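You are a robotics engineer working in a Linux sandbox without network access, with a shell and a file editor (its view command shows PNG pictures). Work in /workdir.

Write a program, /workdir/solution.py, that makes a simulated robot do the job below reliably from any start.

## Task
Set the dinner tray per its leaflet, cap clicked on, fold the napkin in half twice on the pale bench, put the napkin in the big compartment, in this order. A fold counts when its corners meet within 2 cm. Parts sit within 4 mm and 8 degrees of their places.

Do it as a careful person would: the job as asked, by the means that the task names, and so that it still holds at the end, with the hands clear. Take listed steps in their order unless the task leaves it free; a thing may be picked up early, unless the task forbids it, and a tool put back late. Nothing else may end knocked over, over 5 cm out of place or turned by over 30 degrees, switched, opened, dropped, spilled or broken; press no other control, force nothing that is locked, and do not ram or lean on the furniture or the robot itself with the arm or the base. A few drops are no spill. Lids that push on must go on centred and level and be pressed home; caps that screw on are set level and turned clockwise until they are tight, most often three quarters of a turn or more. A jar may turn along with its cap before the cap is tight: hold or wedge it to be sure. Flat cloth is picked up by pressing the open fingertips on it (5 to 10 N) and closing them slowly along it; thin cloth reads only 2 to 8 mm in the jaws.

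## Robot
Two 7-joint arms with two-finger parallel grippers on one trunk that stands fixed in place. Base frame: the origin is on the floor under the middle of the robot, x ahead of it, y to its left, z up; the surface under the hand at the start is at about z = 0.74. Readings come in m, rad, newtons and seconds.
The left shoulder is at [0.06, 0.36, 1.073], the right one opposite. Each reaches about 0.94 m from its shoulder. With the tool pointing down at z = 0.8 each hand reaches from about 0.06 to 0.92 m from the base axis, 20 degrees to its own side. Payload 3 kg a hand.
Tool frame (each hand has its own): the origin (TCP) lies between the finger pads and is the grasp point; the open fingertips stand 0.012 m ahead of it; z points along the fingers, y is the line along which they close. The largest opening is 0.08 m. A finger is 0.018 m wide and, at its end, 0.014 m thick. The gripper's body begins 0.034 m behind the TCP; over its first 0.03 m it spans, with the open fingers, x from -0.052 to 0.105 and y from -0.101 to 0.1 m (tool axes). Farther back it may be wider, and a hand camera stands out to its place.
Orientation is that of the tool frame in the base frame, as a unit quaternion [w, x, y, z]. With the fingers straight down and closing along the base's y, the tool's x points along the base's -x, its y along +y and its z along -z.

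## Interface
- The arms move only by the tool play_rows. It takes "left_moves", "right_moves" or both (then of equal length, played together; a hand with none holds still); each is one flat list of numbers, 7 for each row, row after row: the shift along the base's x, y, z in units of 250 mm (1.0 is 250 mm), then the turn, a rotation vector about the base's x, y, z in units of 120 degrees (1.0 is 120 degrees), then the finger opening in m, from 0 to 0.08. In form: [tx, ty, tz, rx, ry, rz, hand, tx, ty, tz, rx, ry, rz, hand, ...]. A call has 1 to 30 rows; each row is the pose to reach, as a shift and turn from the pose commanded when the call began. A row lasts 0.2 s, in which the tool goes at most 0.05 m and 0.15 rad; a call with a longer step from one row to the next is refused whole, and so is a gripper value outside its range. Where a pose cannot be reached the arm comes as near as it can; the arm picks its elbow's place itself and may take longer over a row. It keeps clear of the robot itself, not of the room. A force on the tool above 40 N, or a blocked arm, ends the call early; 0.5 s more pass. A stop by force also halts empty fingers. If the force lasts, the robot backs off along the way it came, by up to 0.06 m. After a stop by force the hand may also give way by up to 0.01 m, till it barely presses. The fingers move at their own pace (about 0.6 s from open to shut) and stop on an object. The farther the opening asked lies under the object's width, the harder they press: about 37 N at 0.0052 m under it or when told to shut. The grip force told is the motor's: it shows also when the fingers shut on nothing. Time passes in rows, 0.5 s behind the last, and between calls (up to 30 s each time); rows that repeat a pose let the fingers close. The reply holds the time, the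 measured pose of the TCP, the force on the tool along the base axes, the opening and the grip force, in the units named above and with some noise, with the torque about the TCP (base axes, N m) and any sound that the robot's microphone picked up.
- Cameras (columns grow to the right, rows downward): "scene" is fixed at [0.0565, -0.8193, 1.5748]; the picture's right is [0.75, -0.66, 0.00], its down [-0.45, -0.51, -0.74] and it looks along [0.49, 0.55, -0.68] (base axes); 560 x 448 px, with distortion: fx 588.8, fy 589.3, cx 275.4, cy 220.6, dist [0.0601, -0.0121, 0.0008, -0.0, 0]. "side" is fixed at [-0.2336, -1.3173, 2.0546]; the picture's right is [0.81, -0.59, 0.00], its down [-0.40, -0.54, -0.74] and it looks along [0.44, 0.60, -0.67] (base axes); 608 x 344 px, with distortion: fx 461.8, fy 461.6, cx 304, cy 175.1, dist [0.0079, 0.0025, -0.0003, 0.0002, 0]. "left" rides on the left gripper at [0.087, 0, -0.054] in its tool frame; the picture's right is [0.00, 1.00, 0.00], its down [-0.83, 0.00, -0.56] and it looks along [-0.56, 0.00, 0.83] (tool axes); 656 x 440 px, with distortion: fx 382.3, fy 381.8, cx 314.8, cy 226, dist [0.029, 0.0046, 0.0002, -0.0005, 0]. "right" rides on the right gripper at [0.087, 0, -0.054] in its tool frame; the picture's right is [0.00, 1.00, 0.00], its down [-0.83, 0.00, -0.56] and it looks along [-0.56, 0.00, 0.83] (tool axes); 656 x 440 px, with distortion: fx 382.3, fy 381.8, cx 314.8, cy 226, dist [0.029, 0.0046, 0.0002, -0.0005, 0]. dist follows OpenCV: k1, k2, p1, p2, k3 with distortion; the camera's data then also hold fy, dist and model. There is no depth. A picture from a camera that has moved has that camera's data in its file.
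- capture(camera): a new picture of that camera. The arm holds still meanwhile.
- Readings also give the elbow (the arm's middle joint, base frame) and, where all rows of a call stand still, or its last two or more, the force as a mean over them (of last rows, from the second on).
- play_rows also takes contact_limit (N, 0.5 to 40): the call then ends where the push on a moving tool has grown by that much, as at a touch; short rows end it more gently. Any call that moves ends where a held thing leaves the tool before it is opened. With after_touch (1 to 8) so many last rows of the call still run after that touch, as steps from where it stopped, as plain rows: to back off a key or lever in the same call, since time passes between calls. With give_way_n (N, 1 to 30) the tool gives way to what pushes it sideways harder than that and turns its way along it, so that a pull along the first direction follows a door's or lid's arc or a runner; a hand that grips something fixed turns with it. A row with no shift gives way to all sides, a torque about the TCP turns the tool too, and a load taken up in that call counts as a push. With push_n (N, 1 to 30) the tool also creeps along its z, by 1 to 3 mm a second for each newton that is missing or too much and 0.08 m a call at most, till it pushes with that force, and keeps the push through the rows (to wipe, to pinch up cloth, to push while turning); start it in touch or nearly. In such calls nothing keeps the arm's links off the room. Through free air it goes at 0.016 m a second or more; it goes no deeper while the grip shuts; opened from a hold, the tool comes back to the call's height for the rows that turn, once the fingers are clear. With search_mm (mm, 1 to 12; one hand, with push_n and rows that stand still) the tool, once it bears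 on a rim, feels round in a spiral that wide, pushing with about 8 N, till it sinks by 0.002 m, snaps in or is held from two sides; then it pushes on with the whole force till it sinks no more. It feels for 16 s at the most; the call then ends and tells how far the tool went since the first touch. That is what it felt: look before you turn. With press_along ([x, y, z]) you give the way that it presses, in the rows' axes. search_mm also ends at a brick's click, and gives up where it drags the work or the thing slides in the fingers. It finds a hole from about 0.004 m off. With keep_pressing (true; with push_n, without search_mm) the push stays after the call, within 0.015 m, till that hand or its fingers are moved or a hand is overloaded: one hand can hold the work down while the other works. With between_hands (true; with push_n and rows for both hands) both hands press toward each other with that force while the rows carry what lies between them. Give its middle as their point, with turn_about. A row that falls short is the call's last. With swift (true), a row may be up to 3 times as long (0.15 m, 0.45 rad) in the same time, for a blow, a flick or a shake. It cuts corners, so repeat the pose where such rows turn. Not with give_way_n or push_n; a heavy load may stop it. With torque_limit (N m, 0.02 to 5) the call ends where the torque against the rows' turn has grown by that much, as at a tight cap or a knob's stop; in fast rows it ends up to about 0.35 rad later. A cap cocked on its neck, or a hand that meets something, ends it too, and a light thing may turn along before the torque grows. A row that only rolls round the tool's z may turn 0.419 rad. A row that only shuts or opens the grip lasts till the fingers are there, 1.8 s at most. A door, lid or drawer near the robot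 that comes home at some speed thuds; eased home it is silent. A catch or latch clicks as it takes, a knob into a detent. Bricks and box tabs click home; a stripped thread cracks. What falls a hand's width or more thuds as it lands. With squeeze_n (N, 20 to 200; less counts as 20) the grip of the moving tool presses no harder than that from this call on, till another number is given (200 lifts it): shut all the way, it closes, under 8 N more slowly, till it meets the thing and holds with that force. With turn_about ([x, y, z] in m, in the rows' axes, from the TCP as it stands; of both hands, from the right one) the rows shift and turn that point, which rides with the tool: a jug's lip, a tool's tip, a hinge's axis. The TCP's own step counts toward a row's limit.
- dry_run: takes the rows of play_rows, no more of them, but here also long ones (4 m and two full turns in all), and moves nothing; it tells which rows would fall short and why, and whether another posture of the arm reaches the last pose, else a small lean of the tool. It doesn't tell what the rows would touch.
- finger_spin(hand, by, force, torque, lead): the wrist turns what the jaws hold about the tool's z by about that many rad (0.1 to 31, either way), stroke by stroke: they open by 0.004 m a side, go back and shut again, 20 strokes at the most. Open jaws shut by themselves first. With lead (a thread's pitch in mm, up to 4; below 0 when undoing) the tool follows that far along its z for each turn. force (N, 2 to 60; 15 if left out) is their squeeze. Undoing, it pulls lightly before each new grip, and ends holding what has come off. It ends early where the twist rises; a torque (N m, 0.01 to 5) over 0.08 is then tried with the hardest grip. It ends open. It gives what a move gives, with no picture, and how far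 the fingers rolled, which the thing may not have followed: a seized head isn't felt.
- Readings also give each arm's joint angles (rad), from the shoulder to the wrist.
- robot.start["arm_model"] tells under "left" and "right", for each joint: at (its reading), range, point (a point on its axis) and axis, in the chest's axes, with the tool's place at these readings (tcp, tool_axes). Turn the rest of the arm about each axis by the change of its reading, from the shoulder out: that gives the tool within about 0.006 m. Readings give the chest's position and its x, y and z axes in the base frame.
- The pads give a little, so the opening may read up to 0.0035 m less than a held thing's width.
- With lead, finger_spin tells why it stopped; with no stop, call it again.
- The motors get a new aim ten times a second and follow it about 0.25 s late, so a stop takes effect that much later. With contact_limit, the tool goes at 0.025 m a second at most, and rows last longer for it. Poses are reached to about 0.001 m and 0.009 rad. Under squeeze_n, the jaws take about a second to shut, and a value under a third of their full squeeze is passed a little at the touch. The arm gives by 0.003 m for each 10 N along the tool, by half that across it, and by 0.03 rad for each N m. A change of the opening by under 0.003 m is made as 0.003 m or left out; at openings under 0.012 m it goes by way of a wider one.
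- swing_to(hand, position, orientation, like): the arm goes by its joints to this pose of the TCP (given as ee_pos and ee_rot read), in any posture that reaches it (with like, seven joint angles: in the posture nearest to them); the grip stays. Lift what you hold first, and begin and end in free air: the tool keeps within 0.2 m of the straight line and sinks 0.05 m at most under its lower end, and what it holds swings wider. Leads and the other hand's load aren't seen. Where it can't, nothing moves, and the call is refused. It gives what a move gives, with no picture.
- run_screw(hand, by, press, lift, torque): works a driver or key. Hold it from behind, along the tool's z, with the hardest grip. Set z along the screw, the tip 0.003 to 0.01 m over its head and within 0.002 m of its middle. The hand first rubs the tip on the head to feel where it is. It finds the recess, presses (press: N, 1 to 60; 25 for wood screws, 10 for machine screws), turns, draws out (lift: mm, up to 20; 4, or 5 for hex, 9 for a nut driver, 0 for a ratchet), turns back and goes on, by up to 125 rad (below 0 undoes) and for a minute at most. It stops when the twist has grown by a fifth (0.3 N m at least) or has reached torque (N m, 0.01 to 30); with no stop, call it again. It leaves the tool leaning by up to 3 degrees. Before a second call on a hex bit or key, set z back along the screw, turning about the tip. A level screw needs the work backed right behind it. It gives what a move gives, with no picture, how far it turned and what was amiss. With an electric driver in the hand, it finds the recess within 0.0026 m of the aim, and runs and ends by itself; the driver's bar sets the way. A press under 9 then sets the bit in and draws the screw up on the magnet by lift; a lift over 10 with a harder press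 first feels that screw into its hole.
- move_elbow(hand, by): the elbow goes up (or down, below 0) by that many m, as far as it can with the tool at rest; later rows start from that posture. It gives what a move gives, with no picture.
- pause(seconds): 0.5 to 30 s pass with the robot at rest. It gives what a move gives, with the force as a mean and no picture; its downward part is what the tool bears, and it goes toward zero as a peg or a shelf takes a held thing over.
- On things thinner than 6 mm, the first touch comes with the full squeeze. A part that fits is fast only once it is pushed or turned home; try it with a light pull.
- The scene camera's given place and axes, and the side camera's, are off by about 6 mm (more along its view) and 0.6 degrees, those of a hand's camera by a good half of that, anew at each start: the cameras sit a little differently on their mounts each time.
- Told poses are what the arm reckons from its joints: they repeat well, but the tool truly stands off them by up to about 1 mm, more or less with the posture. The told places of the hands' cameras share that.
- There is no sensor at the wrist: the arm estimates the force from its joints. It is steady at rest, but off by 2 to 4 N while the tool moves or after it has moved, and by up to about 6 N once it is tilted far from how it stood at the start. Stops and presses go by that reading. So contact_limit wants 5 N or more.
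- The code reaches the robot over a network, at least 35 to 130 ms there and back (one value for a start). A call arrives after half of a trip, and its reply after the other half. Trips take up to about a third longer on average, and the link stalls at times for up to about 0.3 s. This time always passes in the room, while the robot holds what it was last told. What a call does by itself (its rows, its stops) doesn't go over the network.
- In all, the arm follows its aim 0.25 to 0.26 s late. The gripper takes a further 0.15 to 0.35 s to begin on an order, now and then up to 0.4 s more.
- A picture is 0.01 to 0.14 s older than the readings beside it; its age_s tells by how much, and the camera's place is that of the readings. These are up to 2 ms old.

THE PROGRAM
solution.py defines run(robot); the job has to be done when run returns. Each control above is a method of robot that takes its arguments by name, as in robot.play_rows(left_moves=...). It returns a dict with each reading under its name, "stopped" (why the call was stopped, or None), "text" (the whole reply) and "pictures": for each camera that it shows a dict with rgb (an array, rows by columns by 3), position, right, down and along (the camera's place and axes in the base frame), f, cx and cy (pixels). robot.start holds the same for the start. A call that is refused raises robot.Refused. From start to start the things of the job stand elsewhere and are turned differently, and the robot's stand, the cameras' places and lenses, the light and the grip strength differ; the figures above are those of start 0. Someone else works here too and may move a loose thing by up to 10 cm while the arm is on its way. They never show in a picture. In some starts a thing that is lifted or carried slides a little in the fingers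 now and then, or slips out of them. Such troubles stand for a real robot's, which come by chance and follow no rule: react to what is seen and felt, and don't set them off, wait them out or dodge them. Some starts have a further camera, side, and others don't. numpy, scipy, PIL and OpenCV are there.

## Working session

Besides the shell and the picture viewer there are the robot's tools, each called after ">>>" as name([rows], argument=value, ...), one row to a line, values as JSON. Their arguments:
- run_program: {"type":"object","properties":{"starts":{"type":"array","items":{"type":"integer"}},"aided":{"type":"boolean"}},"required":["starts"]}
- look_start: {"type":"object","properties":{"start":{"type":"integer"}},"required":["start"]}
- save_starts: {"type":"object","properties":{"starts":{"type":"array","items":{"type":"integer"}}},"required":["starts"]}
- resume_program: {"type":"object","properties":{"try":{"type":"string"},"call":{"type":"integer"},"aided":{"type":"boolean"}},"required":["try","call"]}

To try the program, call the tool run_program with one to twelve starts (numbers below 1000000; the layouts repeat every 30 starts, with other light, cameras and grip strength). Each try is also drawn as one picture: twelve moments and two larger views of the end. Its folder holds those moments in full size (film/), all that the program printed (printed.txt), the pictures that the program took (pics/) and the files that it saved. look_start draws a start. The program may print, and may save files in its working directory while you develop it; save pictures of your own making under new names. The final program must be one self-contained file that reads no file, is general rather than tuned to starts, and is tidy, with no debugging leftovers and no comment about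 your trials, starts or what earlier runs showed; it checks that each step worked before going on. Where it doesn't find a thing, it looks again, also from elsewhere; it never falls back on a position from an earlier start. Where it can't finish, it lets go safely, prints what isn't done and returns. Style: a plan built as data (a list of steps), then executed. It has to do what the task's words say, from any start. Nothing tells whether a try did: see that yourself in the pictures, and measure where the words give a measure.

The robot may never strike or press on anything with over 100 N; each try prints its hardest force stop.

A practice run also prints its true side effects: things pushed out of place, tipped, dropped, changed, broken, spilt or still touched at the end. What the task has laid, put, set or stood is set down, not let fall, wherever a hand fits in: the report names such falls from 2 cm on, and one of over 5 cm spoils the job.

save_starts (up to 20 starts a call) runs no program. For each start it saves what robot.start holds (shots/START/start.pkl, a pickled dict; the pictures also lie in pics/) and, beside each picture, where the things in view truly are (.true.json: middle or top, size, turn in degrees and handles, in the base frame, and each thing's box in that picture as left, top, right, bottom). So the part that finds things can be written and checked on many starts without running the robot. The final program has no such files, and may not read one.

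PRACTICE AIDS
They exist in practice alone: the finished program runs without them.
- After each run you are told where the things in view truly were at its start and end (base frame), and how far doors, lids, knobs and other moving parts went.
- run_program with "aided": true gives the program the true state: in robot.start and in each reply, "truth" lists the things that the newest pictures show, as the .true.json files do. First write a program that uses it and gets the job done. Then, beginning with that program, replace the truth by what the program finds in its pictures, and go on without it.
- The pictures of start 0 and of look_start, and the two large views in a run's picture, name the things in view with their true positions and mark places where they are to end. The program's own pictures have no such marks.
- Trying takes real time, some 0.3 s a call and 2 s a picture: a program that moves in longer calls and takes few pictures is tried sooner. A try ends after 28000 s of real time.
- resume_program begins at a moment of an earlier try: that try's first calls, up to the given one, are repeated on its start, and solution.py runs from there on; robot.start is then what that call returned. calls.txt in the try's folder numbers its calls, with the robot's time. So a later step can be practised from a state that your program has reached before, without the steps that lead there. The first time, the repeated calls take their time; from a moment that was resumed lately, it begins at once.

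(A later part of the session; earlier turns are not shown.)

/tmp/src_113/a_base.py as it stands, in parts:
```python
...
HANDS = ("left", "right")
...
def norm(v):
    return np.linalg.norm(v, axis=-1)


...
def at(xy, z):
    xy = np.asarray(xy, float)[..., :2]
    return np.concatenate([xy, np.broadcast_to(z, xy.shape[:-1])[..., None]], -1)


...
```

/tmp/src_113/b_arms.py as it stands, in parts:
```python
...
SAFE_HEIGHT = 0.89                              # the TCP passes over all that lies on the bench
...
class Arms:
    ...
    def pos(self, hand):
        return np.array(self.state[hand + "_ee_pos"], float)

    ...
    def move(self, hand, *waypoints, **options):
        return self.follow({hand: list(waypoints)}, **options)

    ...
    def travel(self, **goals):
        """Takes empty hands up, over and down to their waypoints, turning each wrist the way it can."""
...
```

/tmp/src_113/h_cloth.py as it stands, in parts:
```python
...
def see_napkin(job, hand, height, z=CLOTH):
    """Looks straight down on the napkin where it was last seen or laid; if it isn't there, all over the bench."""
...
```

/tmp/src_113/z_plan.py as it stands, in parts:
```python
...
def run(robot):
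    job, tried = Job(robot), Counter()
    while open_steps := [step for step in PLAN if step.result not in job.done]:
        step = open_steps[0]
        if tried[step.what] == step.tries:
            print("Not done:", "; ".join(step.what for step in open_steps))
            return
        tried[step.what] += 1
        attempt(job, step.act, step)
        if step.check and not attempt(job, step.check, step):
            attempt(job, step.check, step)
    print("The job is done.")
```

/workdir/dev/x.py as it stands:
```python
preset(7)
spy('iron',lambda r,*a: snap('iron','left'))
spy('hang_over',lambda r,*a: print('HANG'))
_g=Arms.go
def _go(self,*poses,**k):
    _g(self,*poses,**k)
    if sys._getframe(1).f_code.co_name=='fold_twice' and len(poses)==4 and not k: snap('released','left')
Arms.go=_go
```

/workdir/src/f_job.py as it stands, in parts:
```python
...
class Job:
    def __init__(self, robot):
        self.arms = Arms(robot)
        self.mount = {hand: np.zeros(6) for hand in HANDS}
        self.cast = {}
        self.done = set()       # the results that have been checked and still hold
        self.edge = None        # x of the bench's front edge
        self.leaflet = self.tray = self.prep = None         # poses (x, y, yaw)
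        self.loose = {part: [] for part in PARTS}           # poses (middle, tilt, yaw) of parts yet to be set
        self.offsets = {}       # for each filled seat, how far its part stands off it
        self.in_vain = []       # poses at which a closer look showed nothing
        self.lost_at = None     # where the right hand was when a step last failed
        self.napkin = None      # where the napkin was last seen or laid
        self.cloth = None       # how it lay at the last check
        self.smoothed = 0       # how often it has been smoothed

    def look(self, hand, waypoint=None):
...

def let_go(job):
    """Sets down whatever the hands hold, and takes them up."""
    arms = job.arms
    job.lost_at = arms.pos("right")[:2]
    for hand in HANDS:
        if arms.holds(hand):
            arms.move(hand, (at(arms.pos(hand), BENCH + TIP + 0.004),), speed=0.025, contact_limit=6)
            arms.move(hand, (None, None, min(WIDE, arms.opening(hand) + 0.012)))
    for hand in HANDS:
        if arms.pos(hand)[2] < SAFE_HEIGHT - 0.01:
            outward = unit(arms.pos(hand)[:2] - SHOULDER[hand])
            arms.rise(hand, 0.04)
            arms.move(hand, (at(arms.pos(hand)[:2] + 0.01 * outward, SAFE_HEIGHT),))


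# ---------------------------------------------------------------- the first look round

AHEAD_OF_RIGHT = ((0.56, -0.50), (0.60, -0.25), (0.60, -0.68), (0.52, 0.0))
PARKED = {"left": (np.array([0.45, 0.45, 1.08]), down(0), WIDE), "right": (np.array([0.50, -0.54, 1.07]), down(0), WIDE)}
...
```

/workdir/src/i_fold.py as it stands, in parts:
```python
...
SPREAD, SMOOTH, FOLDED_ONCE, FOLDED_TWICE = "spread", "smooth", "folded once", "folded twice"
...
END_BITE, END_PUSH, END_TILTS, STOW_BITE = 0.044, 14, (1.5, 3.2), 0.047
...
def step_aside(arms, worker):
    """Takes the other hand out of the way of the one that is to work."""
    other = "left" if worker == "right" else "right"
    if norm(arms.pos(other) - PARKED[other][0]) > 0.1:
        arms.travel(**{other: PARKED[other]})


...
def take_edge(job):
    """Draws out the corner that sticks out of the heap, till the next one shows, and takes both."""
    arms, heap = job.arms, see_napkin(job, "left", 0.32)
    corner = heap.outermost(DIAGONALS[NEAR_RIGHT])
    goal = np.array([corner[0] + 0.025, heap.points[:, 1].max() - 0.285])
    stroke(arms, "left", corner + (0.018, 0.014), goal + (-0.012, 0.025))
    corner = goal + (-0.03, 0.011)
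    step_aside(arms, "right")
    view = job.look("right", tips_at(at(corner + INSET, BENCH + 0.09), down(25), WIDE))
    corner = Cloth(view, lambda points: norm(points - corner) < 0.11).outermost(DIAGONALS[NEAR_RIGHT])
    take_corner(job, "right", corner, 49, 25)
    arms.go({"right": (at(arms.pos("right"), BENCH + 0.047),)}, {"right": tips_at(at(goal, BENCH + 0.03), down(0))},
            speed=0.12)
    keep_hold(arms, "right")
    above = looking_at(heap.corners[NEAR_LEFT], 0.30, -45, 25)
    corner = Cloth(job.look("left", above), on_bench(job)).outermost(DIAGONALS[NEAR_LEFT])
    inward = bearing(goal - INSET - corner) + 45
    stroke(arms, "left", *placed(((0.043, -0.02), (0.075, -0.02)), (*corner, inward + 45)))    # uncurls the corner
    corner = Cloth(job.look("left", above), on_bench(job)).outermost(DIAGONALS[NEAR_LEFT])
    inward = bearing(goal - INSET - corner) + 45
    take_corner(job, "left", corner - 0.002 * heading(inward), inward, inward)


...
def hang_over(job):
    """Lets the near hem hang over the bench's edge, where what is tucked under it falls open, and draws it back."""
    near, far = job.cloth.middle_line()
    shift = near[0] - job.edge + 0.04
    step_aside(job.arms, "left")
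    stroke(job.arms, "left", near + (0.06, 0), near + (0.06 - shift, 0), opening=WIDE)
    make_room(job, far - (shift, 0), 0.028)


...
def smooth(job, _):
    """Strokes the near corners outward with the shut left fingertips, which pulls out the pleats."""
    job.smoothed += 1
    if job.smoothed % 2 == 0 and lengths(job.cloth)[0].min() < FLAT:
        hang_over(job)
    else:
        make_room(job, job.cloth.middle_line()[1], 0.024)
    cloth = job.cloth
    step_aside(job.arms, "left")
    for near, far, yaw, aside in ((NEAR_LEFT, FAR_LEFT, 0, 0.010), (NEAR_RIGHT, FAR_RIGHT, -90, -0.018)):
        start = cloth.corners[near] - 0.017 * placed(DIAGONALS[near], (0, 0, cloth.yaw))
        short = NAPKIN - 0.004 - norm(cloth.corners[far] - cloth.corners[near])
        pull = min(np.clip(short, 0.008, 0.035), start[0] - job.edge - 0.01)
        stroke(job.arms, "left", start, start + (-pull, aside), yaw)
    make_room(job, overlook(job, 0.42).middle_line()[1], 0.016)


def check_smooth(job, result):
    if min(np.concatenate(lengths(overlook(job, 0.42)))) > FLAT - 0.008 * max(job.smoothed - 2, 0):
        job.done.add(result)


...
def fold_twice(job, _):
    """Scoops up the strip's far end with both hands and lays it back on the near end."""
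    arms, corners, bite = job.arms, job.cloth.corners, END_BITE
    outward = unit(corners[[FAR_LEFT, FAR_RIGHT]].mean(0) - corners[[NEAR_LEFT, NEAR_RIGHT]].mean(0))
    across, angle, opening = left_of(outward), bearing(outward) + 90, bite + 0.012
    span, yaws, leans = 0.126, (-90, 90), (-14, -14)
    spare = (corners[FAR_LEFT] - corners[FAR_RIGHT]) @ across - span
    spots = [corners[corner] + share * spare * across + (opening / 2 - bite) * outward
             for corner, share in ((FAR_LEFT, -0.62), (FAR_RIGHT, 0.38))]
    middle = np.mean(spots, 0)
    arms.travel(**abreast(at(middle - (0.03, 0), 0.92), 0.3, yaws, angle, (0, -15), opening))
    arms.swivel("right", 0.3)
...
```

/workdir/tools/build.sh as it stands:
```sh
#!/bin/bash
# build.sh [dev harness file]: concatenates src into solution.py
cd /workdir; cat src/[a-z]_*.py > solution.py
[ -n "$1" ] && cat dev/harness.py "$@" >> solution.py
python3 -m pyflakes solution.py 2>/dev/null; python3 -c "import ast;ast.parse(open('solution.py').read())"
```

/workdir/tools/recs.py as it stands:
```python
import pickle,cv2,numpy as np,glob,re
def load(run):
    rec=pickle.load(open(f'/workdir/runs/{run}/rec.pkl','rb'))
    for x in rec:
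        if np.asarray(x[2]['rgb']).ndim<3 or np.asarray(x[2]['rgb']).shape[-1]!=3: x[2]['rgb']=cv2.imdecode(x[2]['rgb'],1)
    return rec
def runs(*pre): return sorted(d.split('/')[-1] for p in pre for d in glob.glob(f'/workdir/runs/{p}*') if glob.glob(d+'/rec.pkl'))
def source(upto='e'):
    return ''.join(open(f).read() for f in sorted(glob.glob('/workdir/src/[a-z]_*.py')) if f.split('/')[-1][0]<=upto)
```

>>> run_program(starts=[32,33,34,35,36,37,38,39,42,44,47,50], aided=true)

```text
start 32: the program ran to its end; ended at 69 s after 48 calls; force stops 0; side effects: none; picture: runs/114_start32/film.png
truly, at the start (base frame, m): tea cup middle [0.449, 0.182, 0.78], turned -95.0 degrees; dipping dish middle [0.442, 0.1, 0.757], turned -95.0 degrees; vinegar flask middle [0.435, 0.024, 0.779], turned -95.0 degrees; tea cup lid middle [0.523, 0.135, 0.758], turned -95.0 degrees; walnut chopstick middle [0.353, 0.11, 0.759], turned -95.0 degrees; walnut chopstick middle [0.387, 0.107, 0.759], turned -95.0 degrees; flask cap middle [0.515, 0.045, 0.754], turned -95.0 degrees; napkin middle [0.672, 0.265, 0.757], its own corners [[0.613, 0.327, 0.741], [0.594, 0.187, 0.741], [0.751, 0.199, 0.741], [0.734, 0.344, 0.741]], 25% lying open; pale bench top [0.696, -0.25, 0.74], turned -90.0 degrees; big compartment top [0.576, -0.525, 0.745], turned -90.0 degrees; dinner tray leaflet middle [0.768, -0.142, 0.873], turned -82.0 degrees; grey prep tray middle [0.445, 0.102, 0.748], turned -95.0 degrees; dinner tray middle [0.521, -0.525, 0.748], turned -90.0 degrees; bamboo peg middle [0.509, 0.525, 0.791], turned -90.0 degrees; bamboo peg middle [0.465, 0.525, 0.791], turned -90.0 degrees; bamboo peg middle [0.553, 0.525, 0.791], turned -90.0 degrees
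truly, at the end (base frame, m): tea cup middle [0.449, 0.182, 0.78], turned -95.0 degrees; dipping dish middle [0.442, 0.1, 0.757], turned -95.0 degrees; vinegar flask middle [0.435, 0.024, 0.779], turned -95.0 degrees; tea cup lid middle [0.523, 0.135, 0.758], turned -95.0 degrees; walnut chopstick middle [0.353, 0.11, 0.759], turned -95.0 degrees; walnut chopstick middle [0.387, 0.107, 0.759], turned -95.0 degrees; flask cap middle [0.515, 0.045, 0.754], turned -95.0 degrees; napkin middle [0.673, 0.235, 0.754], its own corners [[0.603, 0.342, 0.741], [0.588, 0.072, 0.741], [0.776, 0.213, 0.741], [0.754, 0.347, 0.741]], 46% lying open; pale bench top [0.696, -0.25, 0.74], turned -90.0 degrees; big compartment top [0.576, -0.525, 0.745], turned -90.0 degrees; grey prep tray middle [0.445, 0.102, 0.748], turned -95.0 degrees; dinner tray leaflet middle [0.768, -0.142, 0.873], turned -82.0 degrees; bamboo peg middle [0.597, 0.525, 0.791], turned -90.0 degrees; bamboo peg middle [0.553, 0.525, 0.791], turned -90.0 degrees

start 33: the program ran to its end; ended at 69 s after 48 calls; force stops 0; side effects: none; picture: runs/114_start33/film.png
truly, at the start (base frame, m): tea cup middle [0.434, 0.193, 0.78], turned -90.0 degrees; dipping dish middle [0.434, 0.111, 0.757], turned -90.0 degrees; vinegar flask middle [0.433, 0.035, 0.779], turned -90.0 degrees; tea cup lid middle [0.512, 0.152, 0.758], turned -90.0 degrees; walnut chopstick middle [0.345, 0.113, 0.759], turned -90.0 degrees; walnut chopstick middle [0.379, 0.113, 0.759], turned -90.0 degrees; flask cap middle [0.511, 0.062, 0.754], turned -90.0 degrees; napkin middle [0.672, 0.265, 0.757], its own corners [[0.613, 0.327, 0.741], [0.594, 0.187, 0.741], [0.751, 0.199, 0.741], [0.734, 0.344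, 0.741]], 25% lying open; pale bench top [0.696, -0.25, 0.74], turned -90.0 degrees; big compartment top [0.576, -0.525, 0.745], turned -90.0 degrees; dinner tray leaflet middle [0.826, -0.26, 0.873], turned -95.0 degrees; bamboo peg middle [0.553, 0.525, 0.791], turned -90.0 degrees; bamboo peg middle [0.597, 0.525, 0.791], turned -90.0 degrees; bamboo peg middle [0.509, 0.525, 0.791], turned -90.0 degrees; bamboo peg middle [0.465, 0.525, 0.791], turned -90.0 degrees; grey prep tray middle [0.437, 0.113, 0.748], turned -90.0 degrees
truly, at the end (base frame, m): tea cup middle [0.434, 0.193, 0.78], turned -90.0 degrees; dipping dish middle [0.434, 0.111, 0.757], turned -90.0 degrees; vinegar flask middle [0.433, 0.035, 0.779], turned -90.0 degrees; tea cup lid middle [0.512, 0.152, 0.758], turned -90.0 degrees; walnut chopstick middle [0.345, 0.113, 0.759], turned -90.0 degrees; walnut chopstick middle [0.379, 0.113, 0.759], turned -90.0 degrees; flask cap middle [0.511, 0.062, 0.754], turned -90.0 degrees; napkin middle [0.67, 0.237, 0.754], its own corners [[0.601, 0.347, 0.741], [0.59, 0.072, 0.741], [0.773, 0.211, 0.741], [0.752, 0.348, 0.741]], 47% lying open; pale bench top [0.696, -0.25, 0.74], turned -90.0 degrees; big compartment top [0.576, -0.525, 0.745], turned -90.0 degrees; grey prep tray middle [0.437, 0.113, 0.748], turned -90.0 degrees; dinner tray leaflet middle [0.826, -0.26, 0.873], turned -95.0 degrees; bamboo peg middle [0.597, 0.525, 0.791], turned -90.0 degrees; bamboo peg middle [0.553, 0.525, 0.791], turned -90.0 degrees

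start 34: the program ran to its end; ended at 76 s after 50 calls; force stops 0; side effects: none; picture: runs/114_start34/film.png
truly, at the start (base frame, m): tea cup middle [0.45, 0.17, 0.78], turned -92.0 degrees; dipping dish middle [0.447, 0.088, 0.757], turned -92.0 degrees; vinegar flask middle [0.444, 0.012, 0.779], turned -92.0 degrees; tea cup lid middle [0.526, 0.127, 0.758], turned -92.0 degrees; walnut chopstick middle [0.358, 0.093, 0.759], turned -92.0 degrees; walnut chopstick middle [0.392, 0.092, 0.759], turned -92.0 degrees; flask cap middle [0.523, 0.037, 0.754], turned -92.0 degrees; napkin middle [0.672, 0.265, 0.757], its own corners [[0.613, 0.327, 0.741], [0.594, 0.187, 0.741], [0.751, 0.199, 0.741], [0.734, 0.344, 0.741]], 25% lying open; pale bench top [0.696, -0.25, 0.74], turned -90.0 degrees; big compartment top [0.576, -0.525, 0.745], turned -90.0 degrees; grey prep tray middle [0.45, 0.09, 0.748], turned -92.0 degrees; bamboo peg middle [0.465, 0.525, 0.791], turned -90.0 degrees; bamboo peg middle [0.509, 0.525, 0.791], turned -90.0 degrees; bamboo peg middle [0.553, 0.525, 0.791], turned -90.0 degrees; dinner tray leaflet middle [0.847, -0.306, 0.873], turned -97.0 degrees; bamboo peg middle [0.597, 0.525, 0.791], turned -90.0 degrees
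truly, at the end (base frame, m): tea cup middle [0.45, 0.17, 0.78], turned -92.0 degrees; dipping dish middle [0.447, 0.088, 0.757], turned -92.0 degrees; vinegar flask middle [0.444, 0.012, 0.779], turned -92.0 degrees; tea cup lid middle [0.526, 0.127, 0.758], turned -92.0 degrees; walnut chopstick middle [0.358, 0.093, 0.759], turned -92.0 degrees; walnut chopstick middle [0.392, 0.092, 0.759], turned -92.0 degrees; flask cap middle [0.523, 0.037, 0.754], turned -92.0 degrees; napkin middle [0.672, 0.238, 0.754], its own corners [[0.603, 0.343, 0.741], [0.59, 0.076, 0.741], [0.773, 0.21, 0.741], [0.752, 0.348, 0.741]], 45% lying open; pale bench top [0.696, -0.25, 0.74], turned -90.0 degrees; big compartment top [0.576, -0.525, 0.745], turned -90.0 degrees; grey prep tray middle [0.45, 0.09, 0.748], turned -92.0 degrees; bamboo peg middle [0.597, 0.525, 0.791], turned -90.0 degrees; bamboo peg middle [0.553, 0.525, 0.791], turned -90.0 degrees; bamboo peg middle [0.509, 0.525, 0.791], turned -90.0 degrees

start 35: the program ran to its end; ended at 70 s after 48 calls; force stops 0; side effects: none; picture: runs/114_start35/film.png
truly, at the start (base frame, m): tea cup middle [0.445, 0.169, 0.78], turned -91.0 degrees; dipping dish middle [0.443, 0.087, 0.757], turned -91.0 degrees; vinegar flask middle [0.442, 0.011, 0.779], turned -91.0 degrees; tea cup lid middle [0.522, 0.128, 0.758], turned -91.0 degrees; walnut chopstick middle [0.355, 0.09, 0.759], turned -91.0 degrees; walnut chopstick middle [0.389, 0.09, 0.759], turned -91.0 degrees; flask cap middle [0.521, 0.038, 0.754], turned -91.0 degrees; napkin middle [0.672, 0.265, 0.757], its own corners [[0.613, 0.327, 0.741], [0.594, 0.187, 0.741], [0.751, 0.199, 0.741], [0.734, 0.344, 0.741]],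 25% lying open; pale bench top [0.696, -0.25, 0.74], turned -90.0 degrees; big compartment top [0.576, -0.525, 0.745], turned -90.0 degrees; dinner tray leaflet middle [0.857, -0.282, 0.873], turned -105.0 degrees; grey prep tray middle [0.447, 0.089, 0.748], turned -91.0 degrees; bamboo peg middle [0.465, 0.525, 0.791], turned -90.0 degrees; bamboo peg middle [0.509, 0.525, 0.791], turned -90.0 degrees; bamboo peg middle [0.553, 0.525, 0.791], turned -90.0 degrees; bamboo peg middle [0.597, 0.525, 0.791], turned -90.0 degrees
truly, at the end (base frame, m): tea cup middle [0.445, 0.169, 0.78], turned -91.0 degrees; dipping dish middle [0.443, 0.087, 0.757], turned -91.0 degrees; vinegar flask middle [0.442, 0.011, 0.779], turned -91.0 degrees; tea cup lid middle [0.522, 0.128, 0.758], turned -91.0 degrees; walnut chopstick middle [0.355, 0.09, 0.759], turned -91.0 degrees; walnut chopstick middle [0.389, 0.09, 0.759], turned -91.0 degrees; flask cap middle [0.521, 0.038, 0.754], turned -91.0 degrees; napkin middle [0.671, 0.239, 0.754], its own corners [[0.602, 0.344, 0.741], [0.589, 0.078, 0.741], [0.772, 0.209, 0.741], [0.751, 0.348, 0.741]], 46% lying open; pale bench top [0.696, -0.25, 0.74], turned -90.0 degrees; big compartment top [0.576, -0.525, 0.745], turned -90.0 degrees; grey prep tray middle [0.447, 0.089, 0.748], turned -91.0 degrees; bamboo peg middle [0.597, 0.525, 0.791], turned -90.0 degrees; bamboo peg middle [0.553, 0.525, 0.791], turned -90.0 degrees; dinner tray leaflet middle [0.857, -0.282, 0.873], turned -105.0 degrees; bamboo peg middle [0.509, 0.525, 0.791], turned -90.0 degrees

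start 36: the program ran to its end; ended at 73 s after 48 calls; force stops 0; side effects: none; picture: runs/114_start36/film.png
truly, at the start (base frame, m): tea cup middle [0.442, 0.18, 0.78], turned -86.0 degrees; dipping dish middle [0.449, 0.098, 0.757], turned -86.0 degrees; vinegar flask middle [0.455, 0.022, 0.779], turned -86.0 degrees; tea cup lid middle [0.523, 0.146, 0.758], turned -86.0 degrees; walnut chopstick middle [0.36, 0.093, 0.759], turned -86.0 degrees; walnut chopstick middle [0.394, 0.096, 0.759], turned -86.0 degrees; flask cap middle [0.53, 0.056, 0.754], turned -86.0 degrees; napkin middle [0.672, 0.264, 0.757], its own corners [[0.613, 0.327, 0.741], [0.594, 0.187, 0.741], [0.751, 0.198, 0.741], [0.734, 0.344, 0.741]], 25% lying open; pale bench top [0.696, -0.25, 0.74], turned -90.0 degrees; big compartment top [0.576, -0.525, 0.745], turned -90.0 degrees; grey prep tray middle [0.452, 0.1, 0.748], turned -86.0 degrees; dinner tray leaflet middle [0.823, -0.161, 0.873], turned -88.0 degrees; dinner tray middle [0.521, -0.525, 0.748], turned -90.0 degrees; bamboo peg middle [0.509, 0.525, 0.791], turned -90.0 degrees; bamboo peg middle [0.465, 0.525, 0.791], turned -90.0 degrees; bamboo peg middle [0.553, 0.525, 0.791], turned -90.0 degrees
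truly, at the end (base frame, m): tea cup middle [0.442, 0.18, 0.78], turned -86.0 degrees; dipping dish middle [0.449, 0.098, 0.757], turned -86.0 degrees; vinegar flask middle [0.455, 0.022, 0.779], turned -86.0 degrees; tea cup lid middle [0.523, 0.146, 0.758], turned -86.0 degrees; walnut chopstick middle [0.36, 0.093, 0.759], turned -86.0 degrees; walnut chopstick middle [0.394, 0.096, 0.759], turned -86.0 degrees; flask cap middle [0.53, 0.056, 0.754], turned -86.0 degrees; napkin middle [0.67, 0.24, 0.754], its own corners [[0.601, 0.347, 0.741], [0.591, 0.074, 0.741], [0.773, 0.209, 0.741], [0.734, 0.344, 0.741]], 45% lying open; pale bench top [0.696, -0.25, 0.74], turned -90.0 degrees; big compartment top [0.576, -0.525, 0.745], turned -90.0 degrees; grey prep tray middle [0.452, 0.1, 0.748], turned -86.0 degrees; dinner tray leaflet middle [0.823, -0.161, 0.873], turned -88.0 degrees; bamboo peg middle [0.597, 0.525, 0.791], turned -90.0 degrees; bamboo peg middle [0.553, 0.525, 0.791], turned -90.0 degrees; bamboo peg middle [0.509, 0.525, 0.791], turned -90.0 degrees

start 37: the program ran to its end; ended at 76 s after 50 calls; force stops 0; side effects: none; picture: runs/114_start37/film.png
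truly, at the start (base frame, m): tea cup middle [0.453, 0.169, 0.78], turned -91.0 degrees; dipping dish middle [0.451, 0.087, 0.757], turned -91.0 degrees; vinegar flask middle [0.449, 0.011, 0.779], turned -91.0 degrees; tea cup lid middle [0.53, 0.127, 0.758], turned -91.0 degrees; walnut chopstick middle [0.362, 0.091, 0.759], turned -91.0 degrees; walnut chopstick middle [0.396, 0.09, 0.759], turned -91.0 degrees; flask cap middle [0.528, 0.037, 0.754], turned -91.0 degrees; napkin middle [0.672, 0.265, 0.757], its own corners [[0.613, 0.327, 0.741], [0.594, 0.187, 0.741], [0.751, 0.199, 0.741], [0.734, 0.344, 0.741]], 25% lying open; pale bench top [0.696, -0.25, 0.74], turned -90.0 degrees; big compartment top [0.576, -0.525, 0.745], turned -90.0 degrees; grey prep tray middle [0.454, 0.089, 0.748], turned -91.0 degrees; dinner tray leaflet middle [0.846, -0.253, 0.873], turned -84.0 degrees; bamboo peg middle [0.553, 0.525, 0.791], turned -90.0 degrees; bamboo peg middle [0.509, 0.525, 0.791], turned -90.0 degrees; bamboo peg middle [0.597, 0.525, 0.791], turned -90.0 degrees; bamboo peg middle [0.465, 0.525, 0.791], turned -90.0 degrees
truly, at the end (base frame, m): tea cup middle [0.453, 0.169, 0.78], turned -91.0 degrees; dipping dish middle [0.451, 0.087, 0.757], turned -91.0 degrees; vinegar flask middle [0.449, 0.011, 0.779], turned -91.0 degrees; tea cup lid middle [0.53, 0.127, 0.758], turned -91.0 degrees; walnut chopstick middle [0.362, 0.091, 0.759], turned -91.0 degrees; walnut chopstick middle [0.396, 0.09, 0.759], turned -91.0 degrees; flask cap middle [0.528, 0.037, 0.754], turned -91.0 degrees; napkin middle [0.673, 0.236, 0.754], its own corners [[0.603, 0.343, 0.741], [0.591, 0.073, 0.741], [0.775, 0.212, 0.741], [0.753, 0.348, 0.741]],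 45% lying open; pale bench top [0.696, -0.25, 0.74], turned -90.0 degrees; big compartment top [0.576, -0.525, 0.745], turned -90.0 degrees; grey prep tray middle [0.454, 0.089, 0.748], turned -91.0 degrees; dinner tray leaflet middle [0.846, -0.253, 0.873], turned -84.0 degrees; bamboo peg middle [0.553, 0.525, 0.791], turned -90.0 degrees; bamboo peg middle [0.509, 0.525, 0.791], turned -90.0 degrees

start 38: the program ran to its end; ended at 75 s after 50 calls; force stops 0; side effects: none; picture: runs/114_start38/film.png
truly, at the start (base frame, m): tea cup middle [0.448, 0.187, 0.78], turned -91.0 degrees; dipping dish middle [0.447, 0.105, 0.757], turned -91.0 degrees; vinegar flask middle [0.447, 0.029, 0.779], turned -91.0 degrees; tea cup lid middle [0.526, 0.146, 0.758], turned -91.0 degrees; walnut chopstick middle [0.358, 0.108, 0.759], turned -91.0 degrees; walnut chopstick middle [0.392, 0.108, 0.759], turned -91.0 degrees; flask cap middle [0.525, 0.056, 0.754], turned -91.0 degrees; napkin middle [0.672, 0.265, 0.757], its own corners [[0.613, 0.327, 0.741], [0.594, 0.187, 0.741], [0.751, 0.199, 0.741], [0.734, 0.344, 0.741]], 25% lying open; pale bench top [0.696, -0.25, 0.74], turned -90.0 degrees; big compartment top [0.576, -0.525, 0.745], turned -90.0 degrees; grey prep tray middle [0.45, 0.107, 0.748], turned -91.0 degrees; dinner tray leaflet middle [0.857, -0.216, 0.873], turned -100.0 degrees; bamboo peg middle [0.597, 0.525, 0.791], turned -90.0 degrees; bamboo peg middle [0.553, 0.525, 0.791], turned -90.0 degrees; bamboo peg middle [0.509, 0.525, 0.791], turned -90.0 degrees; chopstick cup middle [0.686, 0.548, 0.79], turned -90.0 degrees
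truly, at the end (base frame, m): tea cup middle [0.448, 0.187, 0.78], turned -91.0 degrees; dipping dish middle [0.447, 0.105, 0.757], turned -91.0 degrees; vinegar flask middle [0.447, 0.029, 0.779], turned -91.0 degrees; tea cup lid middle [0.526, 0.146, 0.758], turned -91.0 degrees; walnut chopstick middle [0.358, 0.108, 0.759], turned -91.0 degrees; walnut chopstick middle [0.392, 0.108, 0.759], turned -91.0 degrees; flask cap middle [0.525, 0.056, 0.754], turned -91.0 degrees; napkin middle [0.671, 0.237, 0.754], its own corners [[0.603, 0.344, 0.741], [0.592, 0.074, 0.741], [0.772, 0.207, 0.741], [0.751, 0.348, 0.741]], 45% lying open; pale bench top [0.696, -0.25, 0.74], turned -90.0 degrees; big compartment top [0.576, -0.525, 0.745], turned -90.0 degrees; grey prep tray middle [0.45, 0.107, 0.748], turned -91.0 degrees; dinner tray leaflet middle [0.857, -0.216, 0.873], turned -100.0 degrees; bamboo peg middle [0.597, 0.525, 0.791], turned -90.0 degrees; bamboo peg middle [0.553, 0.525, 0.791], turned -90.0 degrees

start 39: the program ran to its end; ended at 74 s after 50 calls; force stops 0; side effects: none; picture: runs/114_start39/film.png
truly, at the start (base frame, m): tea cup middle [0.429, 0.186, 0.78], turned -89.0 degrees; dipping dish middle [0.43, 0.104, 0.757], turned -89.0 degrees; vinegar flask middle [0.431, 0.028, 0.779], turned -89.0 degrees; tea cup lid middle [0.507, 0.147, 0.758], turned -89.0 degrees; walnut chopstick middle [0.341, 0.105, 0.759], turned -89.0 degrees; walnut chopstick middle [0.375, 0.105, 0.759], turned -89.0 degrees; flask cap middle [0.508, 0.057, 0.754], turned -89.0 degrees; napkin middle [0.672, 0.265, 0.757], its own corners [[0.613, 0.327, 0.741], [0.594, 0.187, 0.741], [0.751, 0.199, 0.741], [0.734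, 0.344, 0.741]], 25% lying open; pale bench top [0.696, -0.25, 0.74], turned -90.0 degrees; big compartment top [0.576, -0.525, 0.745], turned -90.0 degrees; grey prep tray middle [0.433, 0.106, 0.748], turned -89.0 degrees; bamboo peg middle [0.553, 0.525, 0.791], turned -90.0 degrees; bamboo peg middle [0.597, 0.525, 0.791], turned -90.0 degrees; bamboo peg middle [0.509, 0.525, 0.791], turned -90.0 degrees; bamboo peg middle [0.465, 0.525, 0.791], turned -90.0 degrees; dinner tray leaflet middle [0.87, -0.243, 0.873], turned -84.0 degrees
truly, at the end (base frame, m): tea cup middle [0.429, 0.186, 0.78], turned -89.0 degrees; dipping dish middle [0.43, 0.104, 0.757], turned -89.0 degrees; vinegar flask middle [0.431, 0.028, 0.779], turned -89.0 degrees; tea cup lid middle [0.507, 0.147, 0.758], turned -89.0 degrees; walnut chopstick middle [0.341, 0.105, 0.759], turned -89.0 degrees; walnut chopstick middle [0.375, 0.105, 0.759], turned -89.0 degrees; flask cap middle [0.508, 0.057, 0.754], turned -89.0 degrees; napkin middle [0.67, 0.237, 0.754], its own corners [[0.601, 0.346, 0.741], [0.591, 0.072, 0.741], [0.773, 0.21, 0.741], [0.752, 0.348, 0.741]], 47% lying open; pale bench top [0.696, -0.25, 0.74], turned -90.0 degrees; big compartment top [0.576, -0.525, 0.745], turned -90.0 degrees; grey prep tray middle [0.433, 0.106, 0.748], turned -89.0 degrees; dinner tray leaflet middle [0.87, -0.243, 0.873], turned -84.0 degrees; bamboo peg middle [0.597, 0.525, 0.791], turned -90.0 degrees; bamboo peg middle [0.553, 0.525, 0.791], turned -90.0 degrees

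start 42: the program ran to its end; ended at 71 s after 48 calls; force stops 0; side effects: none; picture: runs/114_start42/film.png
truly, at the start (base frame, m): tea cup middle [0.441, 0.177, 0.78], turned -93.0 degrees; dipping dish middle [0.438, 0.095, 0.757], turned -93.0 degrees; vinegar flask middle [0.434, 0.019, 0.779], turned -93.0 degrees; tea cup lid middle [0.517, 0.133, 0.758], turned -93.0 degrees; walnut chopstick middle [0.349, 0.101, 0.759], turned -93.0 degrees; walnut chopstick middle [0.383, 0.099, 0.759], turned -93.0 degrees; flask cap middle [0.513, 0.043, 0.754], turned -93.0 degrees; napkin middle [0.672, 0.264, 0.757], its own corners [[0.613, 0.327, 0.741], [0.594, 0.187, 0.741], [0.751, 0.198, 0.741], [0.734, 0.344, 0.741]], 25% lying open; pale bench top [0.696, -0.25, 0.74], turned -90.0 degrees; big compartment top [0.576, -0.525, 0.745], turned -90.0 degrees; dinner tray leaflet middle [0.748, -0.129, 0.873], turned -89.0 degrees; dinner tray middle [0.521, -0.525, 0.748], turned -90.0 degrees; grey prep tray middle [0.441, 0.097, 0.748], turned -93.0 degrees; bamboo peg middle [0.597, 0.525, 0.791], turned -90.0 degrees; bamboo peg middle [0.553, 0.525, 0.791], turned -90.0 degrees; bamboo peg middle [0.509, 0.525, 0.791], turned -90.0 degrees
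truly, at the end (base frame, m): tea cup middle [0.441, 0.177, 0.78], turned -93.0 degrees; dipping dish middle [0.438, 0.095, 0.757], turned -93.0 degrees; vinegar flask middle [0.434, 0.019, 0.779], turned -93.0 degrees; tea cup lid middle [0.517, 0.133, 0.758], turned -93.0 degrees; walnut chopstick middle [0.349, 0.101, 0.759], turned -93.0 degrees; walnut chopstick middle [0.383, 0.099, 0.759], turned -93.0 degrees; flask cap middle [0.513, 0.043, 0.754], turned -93.0 degrees; napkin middle [0.67, 0.237, 0.754], its own corners [[0.602, 0.347, 0.741], [0.587, 0.072, 0.741], [0.773, 0.209, 0.741], [0.754, 0.347, 0.741]], 47% lying open; pale bench top [0.696, -0.25, 0.74], turned -90.0 degrees; big compartment top [0.576, -0.525, 0.745], turned -90.0 degrees; grey prep tray middle [0.441, 0.097, 0.748], turned -93.0 degrees; dinner tray leaflet middle [0.748, -0.129, 0.873], turned -89.0 degrees; bamboo peg middle [0.597, 0.525, 0.791], turned -90.0 degrees; bamboo peg middle [0.553, 0.525, 0.791], turned -90.0 degrees

start 44: the program ran to its end; ended at 70 s after 48 calls; force stops 0; side effects: none; picture: runs/114_start44/film.png
truly, at the start (base frame, m): tea cup middle [0.455, 0.172, 0.78], turned -91.0 degrees; dipping dish middle [0.453, 0.09, 0.757], turned -91.0 degrees; vinegar flask middle [0.451, 0.014, 0.779], turned -91.0 degrees; tea cup lid middle [0.532, 0.13, 0.758], turned -91.0 degrees; walnut chopstick middle [0.364, 0.095, 0.759], turned -91.0 degrees; walnut chopstick middle [0.398, 0.094, 0.759], turned -91.0 degrees; flask cap middle [0.53, 0.041, 0.754], turned -91.0 degrees; napkin middle [0.672, 0.264, 0.757], its own corners [[0.613, 0.327, 0.741], [0.594, 0.187, 0.741], [0.751, 0.198, 0.741], [0.734, 0.344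, 0.741]], 25% lying open; pale bench top [0.696, -0.25, 0.74], turned -90.0 degrees; big compartment top [0.576, -0.525, 0.745], turned -90.0 degrees; bamboo peg middle [0.509, 0.525, 0.791], turned -90.0 degrees; bamboo peg middle [0.553, 0.525, 0.791], turned -90.0 degrees; bamboo peg middle [0.465, 0.525, 0.791], turned -90.0 degrees; grey prep tray middle [0.456, 0.092, 0.748], turned -91.0 degrees; bamboo peg middle [0.597, 0.525, 0.791], turned -90.0 degrees; dinner tray leaflet middle [0.82, -0.354, 0.873], turned -93.0 degrees
truly, at the end (base frame, m): tea cup middle [0.455, 0.172, 0.78], turned -91.0 degrees; dipping dish middle [0.453, 0.09, 0.757], turned -91.0 degrees; vinegar flask middle [0.451, 0.014, 0.779], turned -91.0 degrees; tea cup lid middle [0.532, 0.13, 0.758], turned -91.0 degrees; walnut chopstick middle [0.364, 0.095, 0.759], turned -91.0 degrees; walnut chopstick middle [0.398, 0.094, 0.759], turned -91.0 degrees; flask cap middle [0.53, 0.041, 0.754], turned -91.0 degrees; napkin middle [0.673, 0.238, 0.755], its own corners [[0.603, 0.342, 0.741], [0.591, 0.076, 0.741], [0.775, 0.21, 0.741], [0.734, 0.344, 0.741]], 44% lying open; pale bench top [0.696, -0.25, 0.74], turned -90.0 degrees; big compartment top [0.576, -0.525, 0.745], turned -90.0 degrees; grey prep tray middle [0.456, 0.092, 0.748], turned -91.0 degrees; bamboo peg middle [0.597, 0.525, 0.791], turned -90.0 degrees; bamboo peg middle [0.553, 0.525, 0.791], turned -90.0 degrees

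start 47: the program ran to its end; ended at 75 s after 50 calls; force stops 0; side effects: none; picture: runs/114_start47/film.png
truly, at the start (base frame, m): tea cup middle [0.431, 0.166, 0.78], turned -90.0 degrees; dipping dish middle [0.432, 0.084, 0.757], turned -90.0 degrees; vinegar flask middle [0.432, 0.008, 0.779], turned -90.0 degrees; tea cup lid middle [0.509, 0.127, 0.758], turned -90.0 degrees; walnut chopstick middle [0.343, 0.086, 0.759], turned -90.0 degrees; walnut chopstick middle [0.377, 0.086, 0.759], turned -90.0 degrees; flask cap middle [0.51, 0.037, 0.754], turned -90.0 degrees; napkin middle [0.672, 0.264, 0.757], its own corners [[0.613, 0.327, 0.741], [0.594, 0.187, 0.741], [0.751, 0.198, 0.741], [0.734, 0.344, 0.741]], 25% lying open; pale bench top [0.696, -0.25, 0.74], turned -90.0 degrees; big compartment top [0.576, -0.525, 0.745], turned -90.0 degrees; grey prep tray middle [0.435, 0.086, 0.748], turned -90.0 degrees; dinner tray leaflet middle [0.77, -0.17, 0.873], turned -93.0 degrees; bamboo peg middle [0.553, 0.525, 0.791], turned -90.0 degrees; bamboo peg middle [0.509, 0.525, 0.791], turned -90.0 degrees; bamboo peg middle [0.597, 0.525, 0.791], turned -90.0 degrees; bamboo peg middle [0.465, 0.525, 0.791], turned -90.0 degrees
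truly, at the end (base frame, m): tea cup middle [0.431, 0.166, 0.78], turned -90.0 degrees; dipping dish middle [0.432, 0.084, 0.757], turned -90.0 degrees; vinegar flask middle [0.432, 0.008, 0.779], turned -90.0 degrees; tea cup lid middle [0.509, 0.127, 0.758], turned -90.0 degrees; walnut chopstick middle [0.343, 0.086, 0.759], turned -90.0 degrees; walnut chopstick middle [0.377, 0.086, 0.759], turned -90.0 degrees; flask cap middle [0.51, 0.037, 0.754], turned -90.0 degrees; napkin middle [0.669, 0.24, 0.755], its own corners [[0.601, 0.348, 0.741], [0.59, 0.076, 0.741], [0.77, 0.208, 0.741], [0.734, 0.344, 0.741]], 46% lying open; pale bench top [0.696, -0.25, 0.74], turned -90.0 degrees; big compartment top [0.576, -0.525, 0.745], turned -90.0 degrees; grey prep tray middle [0.435, 0.086, 0.748], turned -90.0 degrees; dinner tray leaflet middle [0.77, -0.17, 0.873], turned -93.0 degrees; bamboo peg middle [0.597, 0.525, 0.791], turned -90.0 degrees; bamboo peg middle [0.553, 0.525, 0.791], turned -90.0 degrees; bamboo peg middle [0.509, 0.525, 0.791], turned -90.0 degrees

start 50: the program ran to its end; ended at 284 s after 127 calls; force stops 0; side effects: none; picture: runs/114_start50/film.png
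truly, at the start (base frame, m): tea cup middle [0.495, 0.222, 0.78], turned -86.0 degrees; dipping dish middle [0.5, 0.14, 0.757], turned -86.0 degrees; vinegar flask middle [0.505, 0.064, 0.779], turned -86.0 degrees; tea cup lid middle [0.576, 0.187, 0.758], turned -86.0 degrees; walnut chopstick middle [0.411, 0.137, 0.759], turned -86.0 degrees; walnut chopstick middle [0.445, 0.139, 0.759], turned -86.0 degrees; flask cap middle [0.581, 0.097, 0.754], turned -86.0 degrees; napkin middle [0.722, 0.315, 0.757], its own corners [[0.663, 0.377, 0.741], [0.644, 0.237, 0.741], [0.801, 0.249, 0.741], [0.784, 0.394, 0.741]], 25% lying open; pale bench top [0.746, -0.2, 0.74], turned -90.0 degrees; big compartment top [0.626, -0.475, 0.745], turned -90.0 degrees; grey prep tray middle [0.503, 0.142, 0.748], turned -86.0 degrees; dinner tray leaflet middle [0.927, -0.195, 0.873], turned -108.0 degrees; bamboo peg middle [0.515, 0.575, 0.791], turned -90.0 degrees; bamboo peg middle [0.559, 0.575, 0.791], turned -90.0 degrees; bamboo peg middle [0.603, 0.575, 0.791], turned -90.0 degrees; bamboo peg middle [0.647, 0.575, 0.791], turned -90.0 degrees
truly, at the end (base frame, m): tea cup middle [0.495, 0.222, 0.78], turned -86.0 degrees; dipping dish middle [0.5, 0.14, 0.757], turned -86.0 degrees; vinegar flask middle [0.505, 0.064, 0.779], turned -86.0 degrees; tea cup lid middle [0.576, 0.187, 0.758], turned -86.0 degrees; walnut chopstick middle [0.411, 0.137, 0.759], turned -86.0 degrees; walnut chopstick middle [0.445, 0.139, 0.759], turned -86.0 degrees; flask cap middle [0.581, 0.097, 0.754], turned -86.0 degrees; napkin middle [0.629, -0.48, 0.752], its own corners [[0.565, -0.388, 0.746], [0.571, -0.394, 0.746], [0.562, -0.403, 0.756], [0.563, -0.397, 0.755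]], 23% lying open; pale bench top [0.746, -0.2, 0.74], turned -90.0 degrees; big compartment top [0.626, -0.475, 0.745], turned -90.0 degrees; dinner tray middle [0.571, -0.475, 0.748], turned -90.0 degrees; bamboo peg middle [0.515, 0.575, 0.791], turned -90.0 degrees; bamboo peg middle [0.559, 0.575, 0.791], turned -90.0 degrees; bamboo peg middle [0.515, 0.62, 0.791], turned -90.0 degrees; bamboo peg middle [0.603, 0.575, 0.791], turned -90.0 degrees; bamboo peg middle [0.559, 0.62, 0.791], turned -90.0 degrees
```

```bash
cd /workdir && python3 tools/sum.py 114 | cut -c1-220 | sed -n '1,2p;12p'; sed -n '40,52p' runs/114_start33/log.txt | cut -c1-200; python3 - <<'E'
import sys; sys.path.insert(0,'tools')
from recs import *
exec(source('z'))
import inspect
E
grep -n "def step_aside" -A6 src/i_fold.py
```

```text
114_s32 !spread:the left arm fell short; !check_spread:the left arm fell short; !check_spread:the left arm fell short; !spread:the napkin is nowhere to be seen; !check_spread:the left arm fell short; !check_spread:the le
114_s33 !spread:the left arm fell short; !check_spread:the left arm fell short; !check_spread:the left arm fell short; !spread:the napkin is nowhere to be seen; !check_spread:the left arm fell short; !check_spread:the le
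114_s50 sp 0.94/.88; sm 1.0/.94; F1 13,9; F2 15; pr 13; END 18
  #24 play_rows {} rt=4.6 t=44.6 | l[12] [0.6083, 0.2008, 0.7674] F[0.7, -0.9, 1.3] o=0.0 g=20.1
  #25 play_rows {} rt=29.0 t=49.6 | l[19] [0.605, 0.0876, 0.7528] F[0.3, 1.4, 4.0] o=0.0 g=20.6
  #26 play_rows {} rt=7.8 t=51.6 | l[3] [0.6043, 0.0875, 0.8104] F[1.7, -0.1, 0.1] o=0.0 g=20.3
  #27 play_rows {} rt=1.3 t=52.4 | l[4] [0.6044, 0.0876, 0.8103] F[1.6, 0.1, 0.3] o=0.0 g=20.5 || left hand SHORT: row 1 (row 1: the arm would meet the other arm; short by 0.035 m and 0.0 rad)
spread the napkin on the bench: the left arm fell short
  #28 play_rows {} rt=1.2 t=53.1 | l[2] [0.6044, 0.0876, 0.8103] F[1.6, 0.2, 0.4] o=0.0 g=20.5 || left hand SHORT: row 1 (row 1: the arm would meet the other arm; short by 0.02 m and 0.0 rad)
  #29 play_rows {} rt=2.4 t=54.7 | l[3] [0.6062, 0.0867, 0.8281] F[1.5, -1.2, 1.4] o=0.0 g=20.1 || left hand SHORT: row 1 (row 1: the arm would meet the other arm; short by 0.009 m and 0.0 rad)
STEP spread the napkin on the bench check_spread call 29
  #30 play_rows {} rt=2.4 t=55.5 | l[4] [0.6062, 0.0866, 0.8281] F[1.1, -0.9, 0.2] o=0.0 g=20.4 || left hand SHORT: row 1 (row 1: the arm would meet the other arm; short by 0.03 m and 0.0 rad)
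spread the napkin on the bench: the left arm fell short
  #31 play_rows {} rt=1.1 t=56.2 | l[2] [0.6062, 0.0866, 0.8282] F[1.1, -0.9, 0.2] o=0.0 g=20.2 || left hand SHORT: row 1 (row 1: the arm would meet the other arm; short by 0.02 m and 0.0 rad)
  #32 play_rows {} rt=1.0 t=57.0 | l[2] [0.6062, 0.0866, 0.8281] F[1.1, -0.9, 0.3] o=0.0 g=20.5 || left hand SHORT: row 1 (row 1: the arm would meet the other arm; short by 0.031 m and 0.0 rad)
STEP spread the napkin on the bench check_spread call 32
34:def step_aside(arms, worker):
35-    """Takes the other hand out of the way of the one that is to work."""
36-    other = "left" if worker == "right" else "right"
37-    if norm(arms.pos(other) - PARKED[other][0]) > 0.1:
38-        arms.travel(**{other: PARKED[other]})
39-
40-
```

```bash
cd /workdir && python3 - <<'E'
p='src/i_fold.py'; s=open(p).read()
def rep(a,b):
    global s
    assert s.count(a)==1,a
    s=s.replace(a,b)
rep('''    arms, heap = job.arms, see_napkin(job, "left", 0.32)
''','''    step_aside(job.arms, "left")
    arms, heap = job.arms, see_napkin(job, "left", 0.32)
''')
rep('''def step_aside(arms, worker):
    """Takes the other hand out of the way of the one that is to work."""
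    other = "left" if worker == "right" else "right"
    if norm(arms.pos(other) - PARKED[other][0]) > 0.1:
        arms.travel(**{other: PARKED[other]})
''','''def step_aside(arms, worker):
    """Takes the other hand out of the way of the one that is to work."""
    park(arms, "left" if worker == "right" else "right")
''')
rep("arms, corners, bite = job.arms, job.cloth.corners, END_BITE\n","arms, corners, bite = job.arms, job.cloth.corners, END_BITE + 0.003 * min(job.tried[FOLDED_TWICE] - 1, 2)\n")
rep("    job.smoothed += 1\n    if job.smoothed % 2 == 0 and","    if job.tried[SMOOTH] % 2 == 0 and")
rep("max(job.smoothed - 2, 0)","max(job.tried[SMOOTH] - 2, 0)")
open(p,'w').write(s)
p='src/f_job.py'; s=open(p).read()
rep("        self.smoothed = 0       # how often it has been smoothed\n","")
rep("        self.edge = None ","        self.tried = Counter()  # how often each result has been tried for\n        self.edge = None ")
rep('''def let_go(job):''','''def park(arms, hand):
    if norm(arms.pos(hand) - PARKED[hand][0]) > 0.1:
        arms.travel(**{hand: PARKED[hand]})


def let_go(job):''')
rep('''            arms.move(hand, (at(arms.pos(hand)[:2] + 0.01 * outward, SAFE_HEIGHT),))
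''','''            arms.move(hand, (at(arms.pos(hand)[:2] + 0.01 * outward, SAFE_HEIGHT),))
    for hand in HANDS + HANDS[:1]:      # one arm may be in the other's way
        with contextlib.suppress(Failed):
            park(arms, hand)
''')
open(p,'w').write(s)
p='src/z_plan.py'; s=open(p).read()
rep("job, tried = Job(robot), Counter()","job = Job(robot)")
rep("if tried[step.what] ==","if job.tried[step.result] ==")
rep("tried[step.what] += 1","job.tried[step.result] += 1")
open(p,'w').write(s)
E
grep -n "let_go\|lost_at" src/*.py; grep -n "Seat = \|_SEAT = " src/*.py; tools/build.sh dev/t2.py dev/t3.py dev/x.py
```

```text
src/f_job.py:15:        self.lost_at = None     # where the right hand was when a step last failed
src/f_job.py:75:def let_go(job):
src/f_job.py:78:    job.lost_at = arms.pos("right")[:2]
src/g_tray.py:67:    known = ([] if job.lost_at is None else [job.lost_at]) + [pose[:2] for pose in job.loose[part][:1]]
src/g_tray.py:142:    if job.lost_at is not None:
src/g_tray.py:152:        job.lost_at = rough[:2]
src/g_tray.py:255:    job.lost_at = spot
src/g_tray.py:324:    job.lost_at = goal[:2]
src/g_tray.py:358:        job.lost_at, job.in_vain = None, []
src/z_plan.py:30:        let_go(job)
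src/g_tray.py:5:Seat = namedtuple("Seat", "part spot foot yaw under drop", defaults=(None, 0.0))
src/g_tray.py:6:CUP_SEAT = Seat(CUP, CUP_WELL, TRAY_FLOOR, 90)
src/g_tray.py:7:DISH_SEAT = Seat(DISH, DISH_WELL, TRAY_FLOOR, 90)
src/g_tray.py:8:LID_SEAT = Seat(LID, CUP_WELL, 0.811, 0, CUP_SEAT)
src/g_tray.py:9:FLASK_SEAT = Seat(FLASK, FLASK_WELL, TRAY_FLOOR, 90)
src/g_tray.py:10:CAP_SEAT = Seat(CAP, FLASK_WELL, 0.806, 90, FLASK_SEAT)
src/g_tray.py:11:INNER_STICK_SEAT = Seat(STICK, (-0.143, 0.0), SLOT_RIBS, 90, None, 0.003)
src/g_tray.py:12:OUTER_STICK_SEAT = Seat(STICK, (-0.1545, 0.0), SLOT_RIBS, 90, None, 0.0065)
```

```bash
cd /workdir && sed -i '/^preset(7)/d' dev/x.py && tools/build.sh dev/t2.py dev/t3.py dev/x.py
```

```text
(no output)
```

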